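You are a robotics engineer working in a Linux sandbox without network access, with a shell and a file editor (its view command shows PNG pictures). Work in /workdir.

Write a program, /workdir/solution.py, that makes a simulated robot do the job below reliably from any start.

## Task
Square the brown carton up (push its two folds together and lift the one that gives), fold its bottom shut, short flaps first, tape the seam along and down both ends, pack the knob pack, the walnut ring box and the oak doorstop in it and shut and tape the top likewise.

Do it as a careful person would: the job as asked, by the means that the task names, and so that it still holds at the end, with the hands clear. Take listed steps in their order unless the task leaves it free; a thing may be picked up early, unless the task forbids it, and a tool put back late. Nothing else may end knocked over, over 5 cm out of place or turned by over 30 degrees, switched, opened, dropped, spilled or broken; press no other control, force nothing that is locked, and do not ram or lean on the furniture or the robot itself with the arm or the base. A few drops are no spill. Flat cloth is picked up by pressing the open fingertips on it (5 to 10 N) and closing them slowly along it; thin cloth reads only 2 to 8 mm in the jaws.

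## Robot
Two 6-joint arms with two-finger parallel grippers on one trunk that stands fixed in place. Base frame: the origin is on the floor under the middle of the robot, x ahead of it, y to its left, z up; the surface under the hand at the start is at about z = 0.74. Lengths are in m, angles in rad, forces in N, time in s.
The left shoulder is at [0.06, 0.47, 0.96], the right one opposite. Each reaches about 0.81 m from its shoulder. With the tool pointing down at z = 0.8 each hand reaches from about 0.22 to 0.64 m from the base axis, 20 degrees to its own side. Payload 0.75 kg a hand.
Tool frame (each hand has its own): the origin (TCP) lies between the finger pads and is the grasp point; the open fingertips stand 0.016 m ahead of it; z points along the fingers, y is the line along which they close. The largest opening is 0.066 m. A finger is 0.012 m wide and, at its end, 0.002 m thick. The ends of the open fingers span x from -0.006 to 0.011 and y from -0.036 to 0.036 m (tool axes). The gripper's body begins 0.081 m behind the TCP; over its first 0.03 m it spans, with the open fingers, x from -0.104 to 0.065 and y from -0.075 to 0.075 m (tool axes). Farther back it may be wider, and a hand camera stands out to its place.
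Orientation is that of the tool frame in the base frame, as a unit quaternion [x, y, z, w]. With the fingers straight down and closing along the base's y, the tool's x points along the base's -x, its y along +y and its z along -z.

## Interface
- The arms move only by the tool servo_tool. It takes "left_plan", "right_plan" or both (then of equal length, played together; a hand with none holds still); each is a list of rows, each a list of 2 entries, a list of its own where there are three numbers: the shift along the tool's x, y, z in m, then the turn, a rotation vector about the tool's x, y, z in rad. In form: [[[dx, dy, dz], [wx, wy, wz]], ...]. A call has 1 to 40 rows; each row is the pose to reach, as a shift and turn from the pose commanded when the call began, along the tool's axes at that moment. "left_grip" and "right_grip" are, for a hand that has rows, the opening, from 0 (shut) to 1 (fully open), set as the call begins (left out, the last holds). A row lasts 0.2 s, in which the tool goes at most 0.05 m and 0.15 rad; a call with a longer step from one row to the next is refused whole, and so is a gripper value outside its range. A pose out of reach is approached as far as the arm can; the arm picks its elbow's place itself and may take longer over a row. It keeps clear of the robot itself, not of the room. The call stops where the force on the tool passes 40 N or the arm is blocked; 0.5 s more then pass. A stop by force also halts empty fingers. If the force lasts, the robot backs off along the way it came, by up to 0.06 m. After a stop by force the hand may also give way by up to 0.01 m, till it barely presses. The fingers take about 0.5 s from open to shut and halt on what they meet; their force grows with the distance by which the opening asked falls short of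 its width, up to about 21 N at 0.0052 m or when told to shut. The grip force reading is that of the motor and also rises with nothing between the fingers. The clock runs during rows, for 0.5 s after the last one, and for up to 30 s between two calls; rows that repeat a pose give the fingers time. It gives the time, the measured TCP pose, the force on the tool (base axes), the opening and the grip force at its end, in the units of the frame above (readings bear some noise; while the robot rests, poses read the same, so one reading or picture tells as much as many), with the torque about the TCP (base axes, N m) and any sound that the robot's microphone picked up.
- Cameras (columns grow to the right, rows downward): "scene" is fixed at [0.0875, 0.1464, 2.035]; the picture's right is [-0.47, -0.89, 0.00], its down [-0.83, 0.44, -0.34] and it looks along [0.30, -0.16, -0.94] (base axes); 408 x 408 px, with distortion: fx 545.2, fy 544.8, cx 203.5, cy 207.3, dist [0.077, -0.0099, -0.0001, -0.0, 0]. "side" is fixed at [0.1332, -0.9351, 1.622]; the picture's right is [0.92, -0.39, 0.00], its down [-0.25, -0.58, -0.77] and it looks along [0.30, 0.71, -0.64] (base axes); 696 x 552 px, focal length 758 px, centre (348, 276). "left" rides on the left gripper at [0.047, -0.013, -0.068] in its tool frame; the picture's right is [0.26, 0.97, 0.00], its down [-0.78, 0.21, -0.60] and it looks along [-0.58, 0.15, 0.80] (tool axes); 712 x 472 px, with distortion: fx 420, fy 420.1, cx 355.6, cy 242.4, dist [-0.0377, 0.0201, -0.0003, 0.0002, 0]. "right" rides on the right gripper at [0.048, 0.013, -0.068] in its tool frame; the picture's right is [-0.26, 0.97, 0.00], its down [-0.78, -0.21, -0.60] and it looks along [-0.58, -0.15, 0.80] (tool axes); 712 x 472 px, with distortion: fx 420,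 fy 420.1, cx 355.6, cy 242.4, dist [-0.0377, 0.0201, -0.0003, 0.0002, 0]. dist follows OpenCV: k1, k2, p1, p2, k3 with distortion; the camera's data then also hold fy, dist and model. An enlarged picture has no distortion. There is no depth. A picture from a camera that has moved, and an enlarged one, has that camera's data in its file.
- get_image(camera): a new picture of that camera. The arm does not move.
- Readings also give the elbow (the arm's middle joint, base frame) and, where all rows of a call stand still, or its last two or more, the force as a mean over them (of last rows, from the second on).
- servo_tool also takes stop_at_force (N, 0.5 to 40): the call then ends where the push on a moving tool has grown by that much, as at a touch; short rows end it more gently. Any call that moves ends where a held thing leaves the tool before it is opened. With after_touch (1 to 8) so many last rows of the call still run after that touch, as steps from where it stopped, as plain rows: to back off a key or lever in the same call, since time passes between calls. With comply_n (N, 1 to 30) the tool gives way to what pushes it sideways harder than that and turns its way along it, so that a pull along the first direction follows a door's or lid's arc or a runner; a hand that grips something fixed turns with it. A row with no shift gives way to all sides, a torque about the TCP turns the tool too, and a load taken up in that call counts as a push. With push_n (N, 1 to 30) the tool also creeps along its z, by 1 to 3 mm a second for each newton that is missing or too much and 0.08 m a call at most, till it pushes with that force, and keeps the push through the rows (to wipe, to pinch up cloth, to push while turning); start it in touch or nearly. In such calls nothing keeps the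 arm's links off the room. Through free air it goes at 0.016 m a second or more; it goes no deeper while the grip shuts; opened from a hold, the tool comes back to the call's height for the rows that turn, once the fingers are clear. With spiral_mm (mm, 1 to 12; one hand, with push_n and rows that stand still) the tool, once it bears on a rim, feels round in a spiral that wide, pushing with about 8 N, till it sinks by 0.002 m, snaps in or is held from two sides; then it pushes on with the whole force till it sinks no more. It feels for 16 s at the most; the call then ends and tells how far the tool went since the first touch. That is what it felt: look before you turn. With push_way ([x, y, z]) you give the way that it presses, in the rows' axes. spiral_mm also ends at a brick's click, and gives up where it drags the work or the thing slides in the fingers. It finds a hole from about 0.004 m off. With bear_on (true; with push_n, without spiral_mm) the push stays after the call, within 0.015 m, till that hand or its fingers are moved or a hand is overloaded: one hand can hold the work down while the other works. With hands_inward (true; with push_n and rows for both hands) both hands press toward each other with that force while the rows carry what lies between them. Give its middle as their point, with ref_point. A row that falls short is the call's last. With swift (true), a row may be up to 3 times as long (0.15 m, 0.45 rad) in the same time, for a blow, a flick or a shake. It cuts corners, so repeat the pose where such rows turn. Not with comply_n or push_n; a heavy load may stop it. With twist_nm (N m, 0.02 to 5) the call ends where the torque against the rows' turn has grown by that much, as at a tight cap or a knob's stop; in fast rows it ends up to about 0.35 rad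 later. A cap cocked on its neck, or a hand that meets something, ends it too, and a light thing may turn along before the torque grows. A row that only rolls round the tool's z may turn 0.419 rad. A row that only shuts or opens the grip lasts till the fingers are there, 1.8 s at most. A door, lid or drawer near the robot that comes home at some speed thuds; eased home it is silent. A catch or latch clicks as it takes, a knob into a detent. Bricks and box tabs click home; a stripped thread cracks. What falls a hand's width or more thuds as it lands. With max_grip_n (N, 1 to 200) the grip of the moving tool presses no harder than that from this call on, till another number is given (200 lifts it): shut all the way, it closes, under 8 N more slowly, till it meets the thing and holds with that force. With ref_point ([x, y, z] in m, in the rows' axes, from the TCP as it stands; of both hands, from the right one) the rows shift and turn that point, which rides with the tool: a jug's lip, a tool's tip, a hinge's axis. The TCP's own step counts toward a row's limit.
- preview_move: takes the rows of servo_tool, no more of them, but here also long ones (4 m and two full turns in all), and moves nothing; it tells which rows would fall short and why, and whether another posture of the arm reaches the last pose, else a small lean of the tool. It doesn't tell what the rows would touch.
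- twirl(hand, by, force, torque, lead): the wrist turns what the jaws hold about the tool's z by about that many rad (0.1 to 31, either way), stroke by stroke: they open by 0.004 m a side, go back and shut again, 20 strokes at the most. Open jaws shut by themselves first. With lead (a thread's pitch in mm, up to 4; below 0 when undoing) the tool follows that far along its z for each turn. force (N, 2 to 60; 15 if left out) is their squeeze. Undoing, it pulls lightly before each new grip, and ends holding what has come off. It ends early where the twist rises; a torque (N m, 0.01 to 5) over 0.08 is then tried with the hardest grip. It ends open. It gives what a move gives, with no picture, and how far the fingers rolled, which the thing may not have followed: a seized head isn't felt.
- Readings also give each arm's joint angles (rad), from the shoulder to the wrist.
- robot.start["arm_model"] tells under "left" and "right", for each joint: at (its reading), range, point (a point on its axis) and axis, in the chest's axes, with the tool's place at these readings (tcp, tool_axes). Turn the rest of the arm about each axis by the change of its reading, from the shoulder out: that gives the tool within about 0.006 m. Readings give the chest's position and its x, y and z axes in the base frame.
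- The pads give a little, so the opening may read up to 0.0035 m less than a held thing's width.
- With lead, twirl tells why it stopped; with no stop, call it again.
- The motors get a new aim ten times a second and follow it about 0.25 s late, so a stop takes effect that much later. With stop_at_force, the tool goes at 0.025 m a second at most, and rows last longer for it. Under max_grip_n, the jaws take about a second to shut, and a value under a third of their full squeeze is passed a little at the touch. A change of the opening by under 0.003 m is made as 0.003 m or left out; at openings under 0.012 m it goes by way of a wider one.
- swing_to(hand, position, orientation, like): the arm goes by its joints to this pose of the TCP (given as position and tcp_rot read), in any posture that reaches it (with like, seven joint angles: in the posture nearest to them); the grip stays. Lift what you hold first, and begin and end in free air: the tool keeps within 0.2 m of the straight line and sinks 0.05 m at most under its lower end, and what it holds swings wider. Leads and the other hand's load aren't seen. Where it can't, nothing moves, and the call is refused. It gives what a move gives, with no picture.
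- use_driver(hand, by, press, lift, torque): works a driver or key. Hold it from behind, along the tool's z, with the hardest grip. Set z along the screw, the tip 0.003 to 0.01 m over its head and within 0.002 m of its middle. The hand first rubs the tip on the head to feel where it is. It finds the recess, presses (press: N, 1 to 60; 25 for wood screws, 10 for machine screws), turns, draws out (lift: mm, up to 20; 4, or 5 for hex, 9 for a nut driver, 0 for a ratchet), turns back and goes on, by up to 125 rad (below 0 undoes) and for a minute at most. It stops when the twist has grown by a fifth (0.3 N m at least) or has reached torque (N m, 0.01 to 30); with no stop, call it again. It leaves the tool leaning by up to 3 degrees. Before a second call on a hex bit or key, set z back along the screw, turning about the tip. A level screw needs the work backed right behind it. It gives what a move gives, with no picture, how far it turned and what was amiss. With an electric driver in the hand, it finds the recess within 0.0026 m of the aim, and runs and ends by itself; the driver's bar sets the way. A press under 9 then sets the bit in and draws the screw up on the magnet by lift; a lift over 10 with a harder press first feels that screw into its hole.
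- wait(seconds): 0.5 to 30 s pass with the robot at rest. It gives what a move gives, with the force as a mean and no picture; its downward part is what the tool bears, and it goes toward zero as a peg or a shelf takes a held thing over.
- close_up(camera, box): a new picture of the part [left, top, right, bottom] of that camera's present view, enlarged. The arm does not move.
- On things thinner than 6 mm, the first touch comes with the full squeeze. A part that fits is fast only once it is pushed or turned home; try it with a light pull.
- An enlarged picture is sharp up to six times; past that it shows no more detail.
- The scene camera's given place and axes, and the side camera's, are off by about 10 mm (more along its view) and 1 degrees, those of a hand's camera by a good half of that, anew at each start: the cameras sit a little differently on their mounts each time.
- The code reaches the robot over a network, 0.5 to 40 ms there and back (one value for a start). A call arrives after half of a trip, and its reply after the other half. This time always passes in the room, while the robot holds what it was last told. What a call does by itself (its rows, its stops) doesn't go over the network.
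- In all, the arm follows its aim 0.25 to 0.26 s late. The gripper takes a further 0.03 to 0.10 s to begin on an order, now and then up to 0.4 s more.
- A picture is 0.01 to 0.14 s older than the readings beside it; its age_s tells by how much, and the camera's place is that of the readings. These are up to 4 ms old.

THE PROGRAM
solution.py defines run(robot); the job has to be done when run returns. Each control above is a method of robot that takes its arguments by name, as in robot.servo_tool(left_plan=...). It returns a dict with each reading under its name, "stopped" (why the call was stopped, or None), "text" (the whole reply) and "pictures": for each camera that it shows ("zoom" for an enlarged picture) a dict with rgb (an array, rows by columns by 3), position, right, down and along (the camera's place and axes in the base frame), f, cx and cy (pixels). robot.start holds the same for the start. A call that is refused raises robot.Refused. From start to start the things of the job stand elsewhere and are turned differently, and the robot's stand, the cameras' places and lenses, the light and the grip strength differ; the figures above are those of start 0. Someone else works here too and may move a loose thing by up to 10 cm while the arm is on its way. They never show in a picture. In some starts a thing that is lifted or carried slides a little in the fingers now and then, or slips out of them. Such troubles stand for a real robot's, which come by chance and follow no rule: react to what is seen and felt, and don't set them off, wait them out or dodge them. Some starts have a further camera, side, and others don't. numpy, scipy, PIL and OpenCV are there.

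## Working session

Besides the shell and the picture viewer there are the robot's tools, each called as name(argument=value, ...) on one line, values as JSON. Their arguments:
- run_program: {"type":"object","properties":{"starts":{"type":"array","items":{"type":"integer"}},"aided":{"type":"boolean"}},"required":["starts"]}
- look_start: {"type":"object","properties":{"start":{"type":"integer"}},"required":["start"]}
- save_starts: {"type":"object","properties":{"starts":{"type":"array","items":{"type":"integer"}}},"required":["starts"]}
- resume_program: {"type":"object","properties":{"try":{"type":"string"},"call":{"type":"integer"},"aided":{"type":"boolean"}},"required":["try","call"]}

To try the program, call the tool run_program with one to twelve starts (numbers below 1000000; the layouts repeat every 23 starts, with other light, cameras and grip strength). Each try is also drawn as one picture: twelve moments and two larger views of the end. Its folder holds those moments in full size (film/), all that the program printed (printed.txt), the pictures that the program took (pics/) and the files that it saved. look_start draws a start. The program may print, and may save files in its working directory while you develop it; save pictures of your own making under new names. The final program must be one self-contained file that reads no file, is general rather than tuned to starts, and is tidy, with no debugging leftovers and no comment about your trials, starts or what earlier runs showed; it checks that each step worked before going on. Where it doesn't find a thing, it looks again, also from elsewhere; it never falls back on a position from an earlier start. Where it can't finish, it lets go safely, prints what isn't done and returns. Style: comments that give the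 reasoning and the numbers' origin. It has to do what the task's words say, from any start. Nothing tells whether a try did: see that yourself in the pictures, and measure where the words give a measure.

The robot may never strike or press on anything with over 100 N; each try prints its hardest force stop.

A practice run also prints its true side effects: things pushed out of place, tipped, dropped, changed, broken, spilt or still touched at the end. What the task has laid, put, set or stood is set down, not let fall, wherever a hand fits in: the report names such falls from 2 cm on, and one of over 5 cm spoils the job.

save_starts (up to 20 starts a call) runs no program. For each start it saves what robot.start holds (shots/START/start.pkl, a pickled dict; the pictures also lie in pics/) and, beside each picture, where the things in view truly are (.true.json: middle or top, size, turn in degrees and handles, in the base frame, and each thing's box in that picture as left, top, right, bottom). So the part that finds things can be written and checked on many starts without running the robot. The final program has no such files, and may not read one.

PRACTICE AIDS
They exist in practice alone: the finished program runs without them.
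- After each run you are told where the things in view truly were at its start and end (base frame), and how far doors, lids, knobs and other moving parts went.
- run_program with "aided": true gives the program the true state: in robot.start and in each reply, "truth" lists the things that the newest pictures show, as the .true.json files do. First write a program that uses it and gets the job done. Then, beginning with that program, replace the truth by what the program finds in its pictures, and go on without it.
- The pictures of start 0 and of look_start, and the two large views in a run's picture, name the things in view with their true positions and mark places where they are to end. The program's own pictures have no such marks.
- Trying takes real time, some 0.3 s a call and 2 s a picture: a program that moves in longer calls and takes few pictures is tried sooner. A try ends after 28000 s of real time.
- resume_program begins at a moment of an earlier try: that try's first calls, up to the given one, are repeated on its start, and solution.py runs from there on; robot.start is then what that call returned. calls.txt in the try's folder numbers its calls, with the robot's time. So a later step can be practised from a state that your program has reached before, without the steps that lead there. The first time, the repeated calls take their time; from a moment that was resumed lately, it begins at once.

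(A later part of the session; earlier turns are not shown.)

View /workdir/dev/m.png

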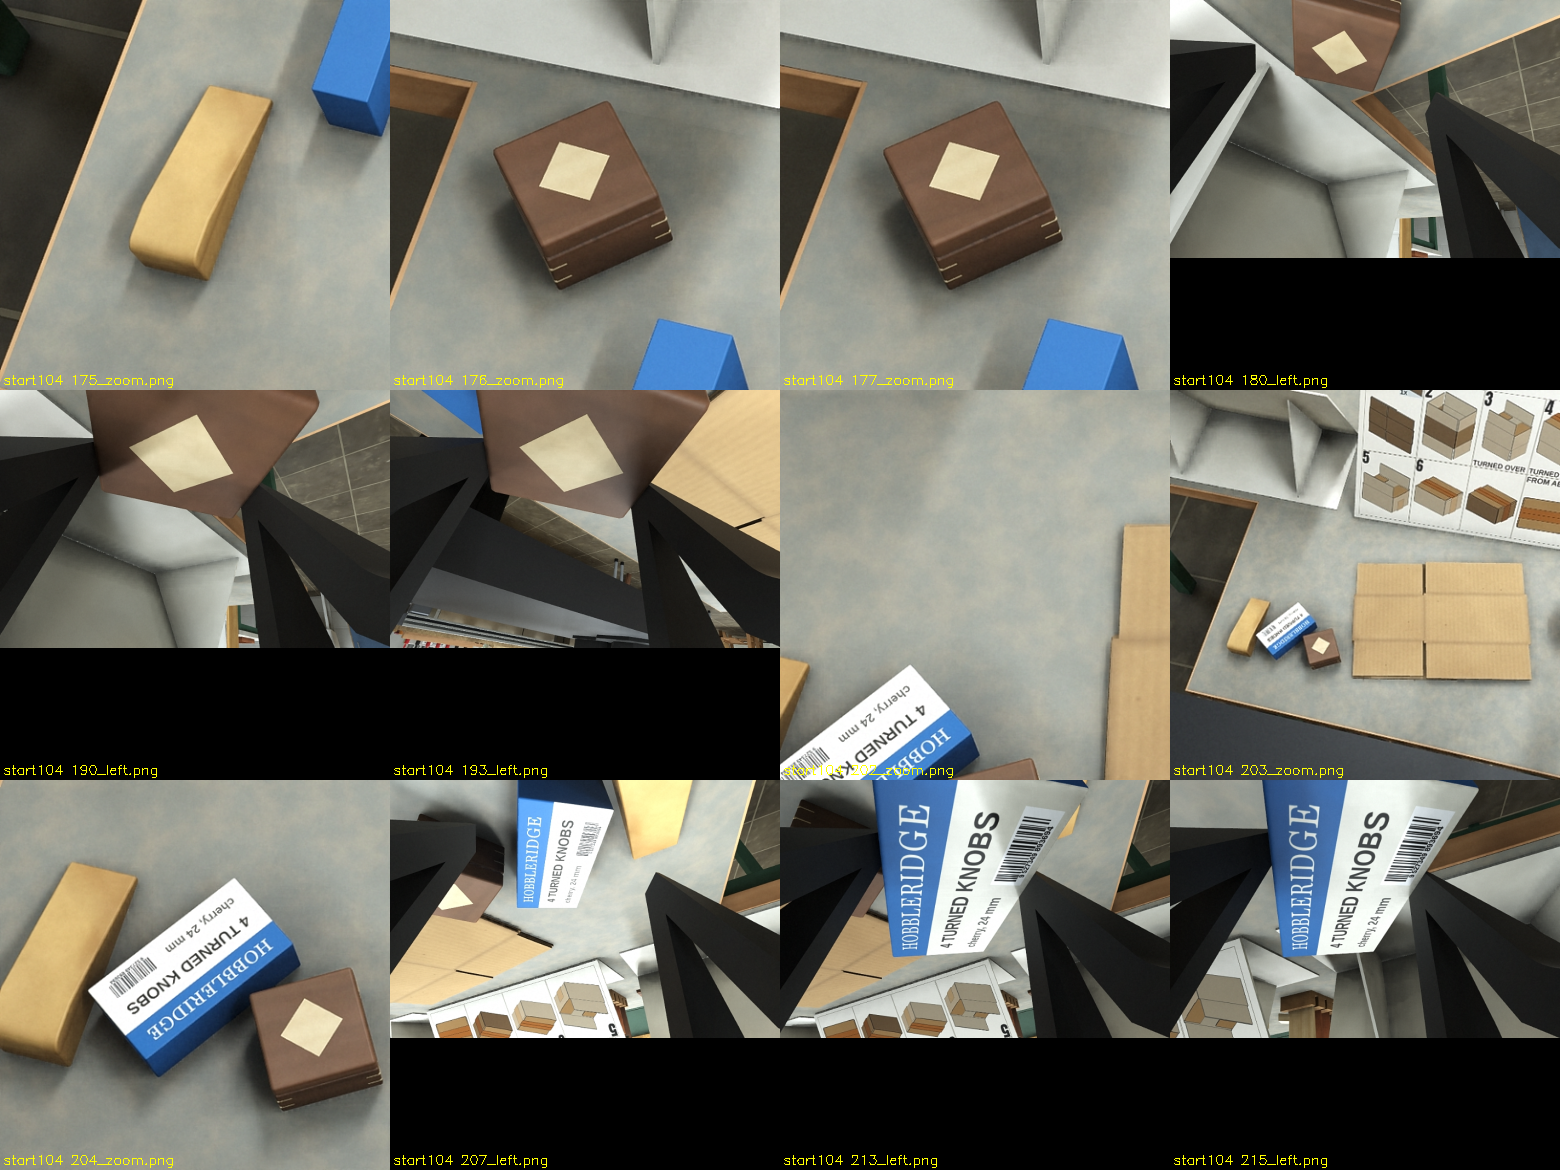

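```bash
cd /workdir; cat src/b_view.py; sed -n 120,200p dev/harness.py
```

```text
# ---------------------------------------------------------------------------------------- pictures

# The part of the table that the job's things stand on; much of it is bare at any time.
TABLE_PATCH = np.dstack([*np.meshgrid(np.linspace(0.3, 0.6, 60), np.linspace(-0.55, 0.25, 160)),
                         np.full((160, 60), TABLE)])


class View:
    """A picture with its camera; `fix` takes the camera from its reported pose to its true one."""

    def __init__(self, picture, fix, tint=None, hidden=()):
        self.rgb = cv2.GaussianBlur(picture["rgb"].astype(np.float32), (0, 0), 0.8)
        axes = np.column_stack([picture["right"], picture["down"], picture["along"]])
        self.reported = motion(picture["position"], Rotation.from_matrix(axes).as_rotvec())
        self.pose = fix @ self.reported
        self.focal = np.array([picture["f"], picture.get("fy", picture["f"])])
        self.centre = np.array([picture["cx"], picture["cy"]])
        self.radial = picture.get("dist", (0, 0))[:2]
        self.size = np.array(self.rgb.shape[1::-1])
        self.hidden = [solid for solid in hidden if place(inv(self.pose), solid)[:, 2].min() > 0.02]

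        # Log ratios of the channels, taken from those of the grey table, cancel colour cast and shadows.
        red, green, blue = np.log(self.rgb + 8).transpose(2, 0, 1)
        tones = np.dstack([green, red - blue, red - green])
        pixels = self.project(TABLE_PATCH)
        ground = sample(tones, pixels)[self.shows(pixels)]
        ground = ground if len(ground) > 50 else tones[::8, ::8].reshape(-1, 3)
        ground = ground[ground[:, 0] > np.percentile(ground[:, 0], 85) - 0.5]
        apart = np.abs(ground[:, 1] - (np.percentile(ground[:, 1], 25) if tint is None else tint[0]))
        ground = np.median(ground[apart <= apart.min() + 0.06], axis=0)
        self.tint = ground[1:] if tint is None else tint
        self.light, self.warm, self.red = (tones - np.float32([ground[0], *self.tint])).transpose(2, 0, 1)

    def project(self, points, pose=None):
        local = place(inv(self.pose if pose is None else pose), points)
        flat = local[..., :2] / np.maximum(local[..., 2:], 0.01)
        r2 = np.minimum((flat ** 2).sum(-1, keepdims=True), 2.0)
        return self.centre + self.focal * flat * (1 + self.radial[0] * r2 + self.radial[1] * r2 ** 2)

    def shows(self, pixels, margin=3):
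        return np.all((pixels >= margin) & (pixels < self.size - margin), axis=-1)

    def pixel_size(self, point):
        return place(inv(self.pose), point)[..., 2] / self.focal[0]

    def onto(self, points, height):
        """Where the lines of sight through points meet a level plane."""
        rays = points - self.pose[:3, 3]
        return self.pose[:3, 3] + rays * ((height - self.pose[2, 3]) / rays[..., 2:])

    def mask(self, solids):
        """Which pixels lie within the outline of any of the convex solids."""
        mask = np.zeros(self.rgb.shape[:2], np.uint8)
        for solid in solids:
            cv2.fillConvexPoly(mask, cv2.convexHull(np.int32(self.project(solid) * 16)), 1, shift=4)
        return mask

    def covers(self, solids, pixels):
        return sample(self.mask(solids), pixels[None])[0] > 0


def sample(image, pixels, outside=0.0):
    return cv2.remap(image, pixels.astype(np.float32), None, cv2.INTER_LINEAR, borderValue=outside)


class Edges:
    """Points on the outline of convex solids, each matched to the place nearby where a field drops.

    A field is a picture that is about 1 on the thing looked for and about 0 on the table.
    """

    def __init__(self, view, field, solids, reach, hidden=()):
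        corners = np.vstack(solids)
        pixels = view.project(corners)
        scale = view.pixel_size(corners.mean(0))
        shares, normals, start = [], [], 0
        for solid in solids:
            hull = start + cv2.convexHull(pixels[start:start + len(solid)].astype(np.float32),
                                          returnPoints=False).ravel()
            for a, b in zip(hull, np.roll(hull, -1)):
                along = pixels[b] - pixels[a]
                count = min(int(norm(along) * scale / 0.003 + 0.7), 200)
                for t in (np.arange(count) + 0.5) / max(count, 1):
                    shares.append(np.bincount([a, b], [1 - t, t], len(corners)))
                    normals.append(np.array([along[1], -along[0]]) / norm(along))
            start += len(solid)
        shares, normals = np.array(shares), np.array(normals)
        points = view.project(shares @ corners)
        beside = points + normals * max(0.002 / scale, 3)
        outline = ~view.covers(solids, beside)
        free = outline & view.shows(points, 6) & ~view.covers([*view.hidden, *hidden], beside)
        self.expected, self.in_sight = int(free.sum()), free.sum() / max(outline.sum(), 1)

        # The drop across 3 pixels to either side, at each offset along the outward normal.
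        offsets = np.arange(-int(reach / scale) - 5, int(reach / scale) + 6)
        lines = points[:, None] + offsets[:, None] * normals[:, None]
        aside = normals[:, None, ::-1] * (1.5, -1.5)
        profile = sum(sample(field, lines + k * aside, np.nan) for k in (-1, 0, 1)) / 3
        drop = np.nan_to_num(cv2.filter2D(profile, -1, np.array([[1, 2, 2, 0, -2, -2, -1]]) / 5))
        weight = 1 - 0.5 * (offsets / offsets[-1]) ** 2
        best = 4 + np.argmax((drop * weight)[:, 4:-4], axis=1)
        before, peak, after = (drop[np.arange(len(best)), best + k] for k in (-1, 0, 1))
        keep = free & (peak > 0.2) & (peak >= np.maximum(before, after))
        offset = offsets[best] + 0.5 * (after - before) / np.maximum(2 * peak - before - after, 1e-6)
        self.view, self.scale = view, scale
        self.shares, self.normals = shares[keep], normals[keep]
        self.found = (points + offset[:, None] * normals)[keep]

    def gaps(self, solids, camera=None):
        """How far the solids' outline lies from the edges found, in millimetres."""
        pixels = self.view.project(self.shares @ np.vstack(solids), camera)
        return ((pixels - self.found) * self.normals).sum(1) * self.scale * 1000

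    def support(self, solids, within):
        """The share of the outline that lies within so many millimetres of an edge."""
        return (np.abs(self.gaps(solids)) < within).sum() / max(self.expected, 1)


def robust(gaps, scale=1.0):
    """Residuals whose squares level off, so that stray edges have little say."""
    return np.sign(gaps) * scale * np.sqrt(np.log1p((gaps / scale) ** 2))


def fit(views, field, shape, guess, spread, reaches=(0.012, 0.006, 0.003), within=2.0):
    """Adjusts the numbers that `shape` takes until its outline lies on the pictures' edges.

    Returns them with the share of the visible outline that agrees and the share that is visible.
    """
    def residuals(steps, scale):
        solids = shape(guess + steps * spread)
        return np.concatenate([steps] + [robust(e.gaps(solids), scale) / scale for e in edges])

    steps = np.zeros(len(guess))
    for reach in reaches:
        edges = [Edges(view, field(view), shape(guess + steps * spread), reach) for view in views]
        steps = least_squares(residuals, steps, args=(300 * reach,), max_nfev=15).x
    found = guess + steps * spread
    support = np.average([e.support(shape(found), within) for e in edges], weights=[e.expected + 1 for e in edges])
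    return found, support, max(e.in_sight for e in edges)


def search(view, field, solids, centre, extent, yaws, grid=0.003):
    """The best coarse match of solids, given about the origin, within an extent of a centre: (score, x, y, yaw).

    The field should be high within the solids and low in a band around them. The picture is laid out
    on a level plane for this, so that the shape looks much the same everywhere.
    """
    corners = np.vstack(solids)
    height = centre[2] + corners[:, 2].mean()
    half = int((1.15 * norm(view.onto(corners + centre, height)[:, :2] - centre[:2], axis=1).max() + 0.015) / grid)
    play = np.int32(np.divide(extent, grid))
    xs, ys = np.meshgrid(*(centre[i] + np.arange(-half - play[i], half + play[i] + 1) * grid for i in (0, 1)))
    field = np.where(view.mask(view.hidden), 0.3, np.clip(field, 0, 1)).astype(np.float32)
    flat = sample(field, view.project(np.dstack([xs, ys, np.full_like(xs, height)])), 0.3)
    band = cv2.getStructuringElement(cv2.MORPH_ELLIPSE, (2 * int(0.008 / grid) + 1,) * 2)
    best = (-np.inf,)
    for yaw in yaws:
        mask = np.zeros((2 * half + 1,) * 2, np.float32)
        for solid in solids:
            shadow = view.onto(place(shift(*centre) @ turn_z(yaw), solid), height)[:, :2] - centre[:2]
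            cv2.fillConvexPoly(mask, cv2.convexHull(np.int32((shadow / grid + half) * 16)), 1, shift=4)
        around = cv2.dilate(mask, band) - mask
        scores = cv2.matchTemplate(flat, mask / mask.sum() - around / around.sum(), cv2.TM_CCORR)
        _, top, _, spot = cv2.minMaxLoc(scores)
        best = max(best, (top, *(centre[:2] + (spot - play) * grid), yaw))
    return best
_lg=Job.let_go
def _dlg(s):
    try: _lg(s)
    except Exception as e:
        print(s.robot.n,'FAIL let_go','>'.join(f.name for f in traceback.extract_tb(e.__traceback__)[1:] if f.name[0] not in '_<')[:80],str(e)[:100]); raise
Job.let_go=_dlg
def _trace(s,name,k,r):
    g=getattr(s,'g',None)
    with open('trace.txt','a') as f:
        fr=[x.name for x in traceback.extract_stack()[::-1] if x.name not in('play','move','stay','_dplay','_tplay','f','_trace','<dictcomp>','<genexpr>')][:2]
        o=[str(s.n),name[:5],'<'.join(fr)]
        if g and name=='servo_tool':
            for h in g.arms:
                if h.name+'_plan' in k:
                    j=np.delete(r[h.name+'_joint angles'],2); p=h.actual(j)[:3,3]
                    o.append(f"{h.name[0]} {(p*1e3).round().astype(int)} c{((place(h.command@shift(z=-TIP)@motion(*k[h.name+'_plan'][-1]),(0,0,TIP))-h.nominal(j)[:3,3])*1e3).round().astype(int)} F{np.round(r[h.name+'_wrist_force']).astype(int)} w{r[h.name+'_grip_width']*1e3:.0f}")
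        for t in r.get('truth',[]):
            if t['name'] in('brown carton','knob pack','walnut ring box','oak doorstop','red tape gun'):
                old=s.T.get(t['name']); c=np.array(t['centre'])
                if old is None or norm(c-old['centre'])>0.008: o.append(f"[{t['name'].split()[-1]} {(c*1e3).round().astype(int)} {t['yaw']:.0f} t{t.get('tilt',0):.0f}]")
        builtins.print(' '.join(' '.join(o).split()).replace('[ ','['),file=f)
def true_roller(g):
    """true roller in the true carton frame (mm), carton centre and yaw, twist of the gun against what is reckoned"""
    R=g.robot
    if not all(any(t['name']==n for t in R.last.get('truth',[])) for n in('brown carton','red tape gun')): R.get_image(camera='scene')
    c,u=R.T['brown carton'],R.T['red tape gun']; yaw=TAPE_YAW+wrap(c['yaw']-TAPE_YAW,180); F=turn_z(yaw)
    side=np.sign((g.carton.state[:2]-c['centre'][:2])@F[:2,1]); C=shift(*c['centre'][:2],TABLE+g.rim)@F@shift(y=side*0.067)
    G=g.right.pose@inv(g.held); d=np.subtract(u['handles'][0],u['centre']); d=d/norm(d)
    loc=G[:3,:3].T@d; a0=np.degrees(np.arctan2(-17,-94)); tw=wrap(np.degrees(np.arctan2(loc[1],loc[0]))-a0); sw=np.degrees(np.arcsin(loc[2]))
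    Gt=G@turn_y(sw)@turn_z(tw); Gt[:3,3]=np.array(u['centre'])-Gt[:3,:3]@(0,0,0.029)
    I=lambda v:' '.join('%d'%round(x) for x in v)
    return f"true [{I(place(inv(C)@Gt,ROLLER)*1e3)}] own [{I(place(inv(C)@G,ROLLER)*1e3)}] tw {tw:.0f} sw {sw:.0f} C {I(C[:2,3]*1e3)} {yaw:.0f} fl {max(abs(t['now']-90) for n,t in R.T.items() if 'flap' in n and 'now' in t and ('front' in n or 'back' in n) and ('bottom' in n)==(g.rim==RIM_BOTTOM_UP)):.0f} lead {I(F[:3,:3].T@g.right.lead*1e3)} d{norm(g.right.deeper)*1e3:.0f}"+('' if u['n']>=R.n-1 else ' OLD')
_dbg3=Job.debug
def _dbg4(s,*a):
    if isinstance(a[0],str) and a[0]=='roll' and s.robot.aided: print(s.robot.n,'roll',*np.round(a[1]).astype(int),true_roller(s))
    else: _dbg3(s,*a)
Job.debug=_dbg4
_lt=Job.lay_tape
def _dlt(s): mark(s,'gun'); _lt(s)
Job.lay_tape=_dlt
```

```bash
cd /workdir; cp dev/solution_keep.py solution.py; grep -n "close_in" src/*.py; sed -n 1,215p src/j_tape.py
```

```text
src/e_look.py:101:    def close_in(self, thing, plan, by_hand=False, **options):
src/f_items.py:166:        self.close_in(item, plan, by_hand=True, grip=item.opening / FULL_OPEN)
src/g_square.py:98:            self.close_in(self.carton, plan, grip=0.0)
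src/g_square.py:117:        self.close_in(flat, lambda: {arm: [self.fold_hands(flat.pose, gap=0.025, lift=0.08)[arm], pose]
src/h_flip.py:37:        self.close_in(self.carton, lambda: {arm: [hand(-0.025, 0.09), hand(-0.02)]}, grip=1.0)
src/h_flip.py:69:        self.close_in(self.carton, plan, grip=0.6)
src/h_flip.py:116:            self.close_in(self.carton, partial(plan, way), grip=0.6)
src/h_flip.py:148:            self.close_in(self.carton, partial(plan, tilt), grip={self.left: 1.0, self.right: 0.0})
src/h_flip.py:172:        self.close_in(self.carton, plan, grip=0.35)
src/i_flaps.py:53:        self.close_in(self.carton, plan, grip=0.0)
src/i_flaps.py:91:        self.close_in(self.carton, plan, grip={left: 1.0, right: 0.0})
src/j_tape.py:56:        self.close_in(self.gun, lambda: {arm: [shift(0.03, 0, 0.16) @ self.gun_ways(self.gun.pose)[0][0]]},
src/j_tape.py:113:        self.close_in(gun, plan, by_hand=True, grip=0.9)
src/k_pack.py:63:        self.close_in(self.carton, lambda: {arm: self.stow_path(arm, item, grip)})


# ------------------------------------------------------------------------------------------ taping

# The gun at work, in the carton's frame: nose down, with the tape trailing toward +x.
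NOSE_DOWN = turn_y(90) @ turn_x(90)
# The handle is taken just behind the roll. The gun swivels in the pads there, and slides on by some millimetres.
GUN_PIVOT = shift(-0.046, -0.017, 0.028)
GUN_HANG = shift(-0.053, -0.018, 0.032) @ turn_y(-36) @ turn_z(180) @ DOWN @ shift(z=TIP)
GUN_SWIVELS = range(-16, 33, 8)     # how much more steeply than that it may come to hang
READY = (140, 40, -55)      # off the far end; see gun_hand
# The gun is turned over the middle of the table's free part, with its nose just above things that are set aside, so
# that it does not fall far should it slip. It hangs too steeply to swivel, and with its straight edge downward.
TURNING_PLACE, TURNING_HANG = shift(0.42, -0.36, TABLE + 0.2), turn_z(-42) @ shift(y=0.05) @ turn_y(57) @ turn_z(45)


class Taper(Folder):
    """Tapes the seam with the gun in the right hand."""

    taped = False       # the gun has been all along the seam
    gun_away = False    # it has been taken up, and has not yet been seen back in its place
    gun_home = None
    roller_stop = READY
    misses = 0          # how often the tape has not taken everywhere

    def gun_ways(self, gun, hang=34):
        """The hand's ways while the gun's nose stays on the table: as the gun swivels up in the fingers until it hangs
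        at an angle, and as the hand then stands it steeply on its nose and lifts it.

        The wrist's roll has a gap of 12 degrees just about here; if need be the gun is taken and left that much askew.
        """
        def arc(stages, askew):
            return [gun @ shift(0.2 * (1 - cos(slope)), 0, 0.2 * sin(slope)) @ GUN_PIVOT @ turn_y(tilt)
                    @ turn_z(180 - askew) @ DOWN @ shift(z=0.008) for slope, tilt in stages]

        arm = self.right
        askew = next((askew for askew in (0, 3, -3, 6, -6, 9, -9, 12, -12) if arm.posture_for(
            arc([(0, 0), (45, 10)], askew - 2.5) + arc([(45, 10), (0, 0)], askew + 2.5)) is not None), 0)
        swivel, steepen = (arc(np.linspace(*ends, 9), askew) for ends in itertools.pairwise([(0, 0), (hang, 0), (hang + 22, 22)]))
        # Where the gun lies far out, the arm has to draw it in on its nose meanwhile.
        back = next(back for back in np.arange(0, 0.5, 0.01) if norm(arm.wrist(shift(-back) @ steepen[-1])) < arm.REACH - 0.015)
        steepen = [shift(-share * back) @ pose for share, pose in zip(np.linspace(0, 1, len(steepen)), steepen)]
        return swivel, steepen + [shift(back / 2 - 0.06, 0, 0.08) @ steepen[-1]]

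    def check_gun(self):
        if not 0.017 < self.right.width < 0.028:     # the handle is 24 mm thick
            raise Failed("the tape gun is not in the hand")

    def take_gun(self):
        """Takes the gun so that it sits at about 35 degrees to the hand, at which the arm gets it round both ends.

        In a light grip it swivels under its own weight. Then it is gripped hard and stood steeply on its nose
        before it is lifted, so that it swivels no farther.
        """
        arm = self.right
        self.close_in(self.gun, lambda: {arm: [shift(0.03, 0, 0.16) @ self.gun_ways(self.gun.pose)[0][0]]},
                      by_hand=True, grip=0.75)
        swivel, steepen = self.gun_ways(self.gun.pose)
        hand = swivel[0]
        self.approach({arm: [shift(z=0.1) @ hand, *swivel]})
        self.settle({arm: shift(z=0.05) @ hand})
        self.settle({arm: hand}, step=0.012)
        self.stay([arm], grip=0.0, hold=8, max_grip_n=10)
        self.check_gun()
        if self.gun_home is None or not (self.gun_away or self.gun_is_home()):      # somebody else may have moved it
            self.gun_home = self.gun.pose
        self.held, self.gun.seen, self.gun_away = GUN_HANG, False, True
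        arm.load, arm.put_back = [place(inv(self.held), solid) for solid in WHOLE_GUN], self.put_gun_back
        self.settle({arm: swivel}, step=0.02, within=0.005, hold=3)
        self.stay([arm], grip=0.0, hold=4, max_grip_n=200)
        self.move({arm: steepen}, step=0.02)

    def see_gun(self, swivels=(0,), twist=0.02):
        """Sees how the gun sits in the hand, and returns whether that could be made out."""
        arm = self.right
        self.check_gun()
        views = [self.hand_view(arm), self.zoom(place(arm.pose @ inv(self.held), (0.03, 0, 0.029)), 0.4)]
        self.held, support = self.seat(arm, self.held, WHOLE_GUN, reddish, views, swivels, twist)
        return support > 0.55

    def put_gun_back(self):
        """Goes the way of taking it backward, as the gun would jam in the fingers if it were pushed down on its nose."""
        arm, home = self.right, self.gun_home @ shift(-0.007)       # by this much it has slid on
        swivel, steepen = self.gun_ways(home)
        self.swing_gun(self.postures_for({arm: [steepen[-1], *swivel[::-1]]})[arm])
        self.see_gun(GUN_SWIVELS)
        swivel, steepen = self.gun_ways(home, hang=np.degrees(np.arccos(-self.held[2, 2])))
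        self.learn([arm])
        self.settle({arm: [shift(z=0.012) @ pose for pose in steepen[::-1]]}, 0.004, LEVEL, step=0.02)
        self.settle({arm: swivel[::-1]}, step=0.015, within=0.004)
        self.grip([arm], 0.05)
        self.gun.state[:], self.gun.seen = (*self.gun_home[:2, 3], yaw_of(self.gun_home)), True
        self.rise([arm], 0.16)
        self.debug("gun back")
        self.park(arm)

    def seize_gun(self, gun, way, options):
        """Grips a gun that has fallen by the end of its handle, and returns the hand's way on from there.

        way(handle, option) leads that end from where it is; the first option that is in reach is taken.
        """
        def hands(choice):
            option, spin = choice
            aside = {self.gun: -0.017, self.fallen_gun: 0.017, self.standing_gun: 0}[gun]
            handle = gun.pose @ shift(-0.107, aside, 0.028)
            path = [pose @ turn_z(spin) @ DOWN @ shift(z=0.008) for pose in way(handle, option)]
            return {arm: [path[0] @ shift(z=-0.12), *path]}

        def plan():
            return hands(self.in_reach(hands, itertools.product(options, (0, 180))))

        arm = self.right
        self.close_in(gun, plan, by_hand=True, grip=0.9)
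        _, grip, *path = plan()[arm]
        self.settle({arm: grip @ shift(z=-0.05)})
        self.settle({arm: grip}, step=0.012)
        self.grip([arm], 0)
        gun.seen = False
        return path

    def leave_gun(self, path):
        """Leads the handle along the rest of its way and lets go of it there."""
        arm = self.right
        self.settle({arm: path}, 0.005, step=0.02)
        self.grip([arm], 0.06)
        self.move({arm: [arm.goal @ shift(z=-0.08), shift(z=0.08) @ arm.goal @ shift(z=-0.08)]})
        self.park(arm)

    def draw_gun_in(self, gun):
        """Drags a gun that has rolled far out to the turning place. The hand leans as much as it must to reach it."""
        def way(handle, lean):
            handle = shift(*handle[:3, 3]) @ turn_y(-lean) @ shift(*-handle[:3, 3]) @ handle
            return [handle, shift(*(TURNING_PLACE - gun.pose)[:2, 3]) @ handle]

        self.leave_gun(self.seize_gun(gun, way, (0, 8, 16, 24)))

    def topple_gun(self):
        """Tips the standing gun past its balance: toward its plate, unless there is more room or reach the other way."""
        def way(handle, side):
            edge = shift(0, -side * 0.029, -0.028)
            return [handle @ edge @ turn_x(side * angle) @ inv(edge) for angle in (0, 15, 30, 45)]

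        sides = (1, -1) if place(inv(self.standing_gun.pose), TURNING_PLACE[:3, 3])[1] < 0.05 else (-1, 1)
        self.leave_gun(self.seize_gun(self.standing_gun, way, sides))

    def turn_gun_over(self):
        """Lifts the gun that lies on its hub so that it swivels down in the fingers, and lays it on its plate.

        It hangs up to 25 degrees short of plumb, so the hand rocks to get it past that before its nose is set down.
        """
        def way(handle, rest):
            nose = rest @ shift(0.153, -0.017, 0.028) @ turn_z(180)
            return [handle, handle @ shift(0.087, 0, 0.29),
                    nose @ shift(0.12, 0, 0.3), nose @ shift(0.12, 0, 0.3) @ turn_y(-40), nose @ shift(0.02, 0, 0.29),
                    *(nose @ shift(0.26 * sin(angle), 0, 0.26 * cos(angle)) for angle in range(10, 91, 10))]

        def lay_down():
            self.settle({arm: path[0]}, 0.008, step=0.02)
            self.debug("hung")
            self.move({arm: path[1:4]}, step=0.02, turn=0.1)
            self.debug("rocked")
            self.leave_gun(path[4:])

        arm, taken = self.right, Plan.covered(self.others(None), 1.0, 0.015)
        rests = [on_table(x, self.gun_home[1, 3] + 0.03, yaw) for yaw in (60, 90, 30, 120, 0) for x in (0.42, 0.38)]
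        rests.sort(key=lambda rest: (Plan.covered([place(rest, solid) for solid in WHOLE_GUN]) & taken).any())
        path = self.seize_gun(self.fallen_gun, way, rests)
        self.check_gun()
        arm.load, arm.put_back = [block((-60, 60), (-60, 60), (0, 260))], lay_down
        lay_down()

    def find_gun(self):
        """Finds the gun after it has been in the hand. If it has slipped out, it may have come to rest any way."""
        self.find_standing()
        for _ in range(5):
            gun = next(filter(self.look_for, (self.gun, self.fallen_gun, self.standing_gun)), None)
            if gun is None:
                break
            near = norm(gun.state[:2] - self.right.shoulder[:2]) < 0.48     # from farther out it cannot be lifted
            if gun is self.gun and (near or self.gun_is_home()):
                return
            if not near:
                self.draw_gun_in(gun)
            elif gun is self.fallen_gun:
                self.turn_gun_over()
            else:
                self.topple_gun()
        raise Failed("the tape gun is not to be had")

    def tidy_gun(self):
        """Leaves the gun where it was taken from, also if it has slipped out of the hand on the way."""
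        if not self.right.load:
            self.find_gun()
            if not self.gun_is_home():
                self.take_gun()
        if self.right.load:
            self.put_gun_back()
        self.find(self.gun)
        if not self.gun_is_home():
            raise Failed("the tape gun does not lie where it was")
        self.gun_away = False

    def gun_is_home(self):
        return np.all(np.less(distance(self.gun.pose, self.gun_home), (0.025, 0.25)))

    def gun_hand(self, x, z, lean):
        """The hand for the roller's middle at x and z (mm, from the middle of the rim) and the gun's lean toward -x.

        The gun leans less where the arm would not reach.
        """
        roller = self.carton.facing(TAPE_YAW) @ shift(x / 1000, 0, self.rim + z / 1000)
        hands = [roller @ turn_y(-share * lean) @ NOSE_DOWN @ shift(*-ROLLER) @ self.held for share in np.linspace(1, 0.75, 16)]
        return next((hand for hand in hands if norm(self.right.wrist(hand)) < self.right.REACH), hands[-1])

    def swing_gun(self, end):
```

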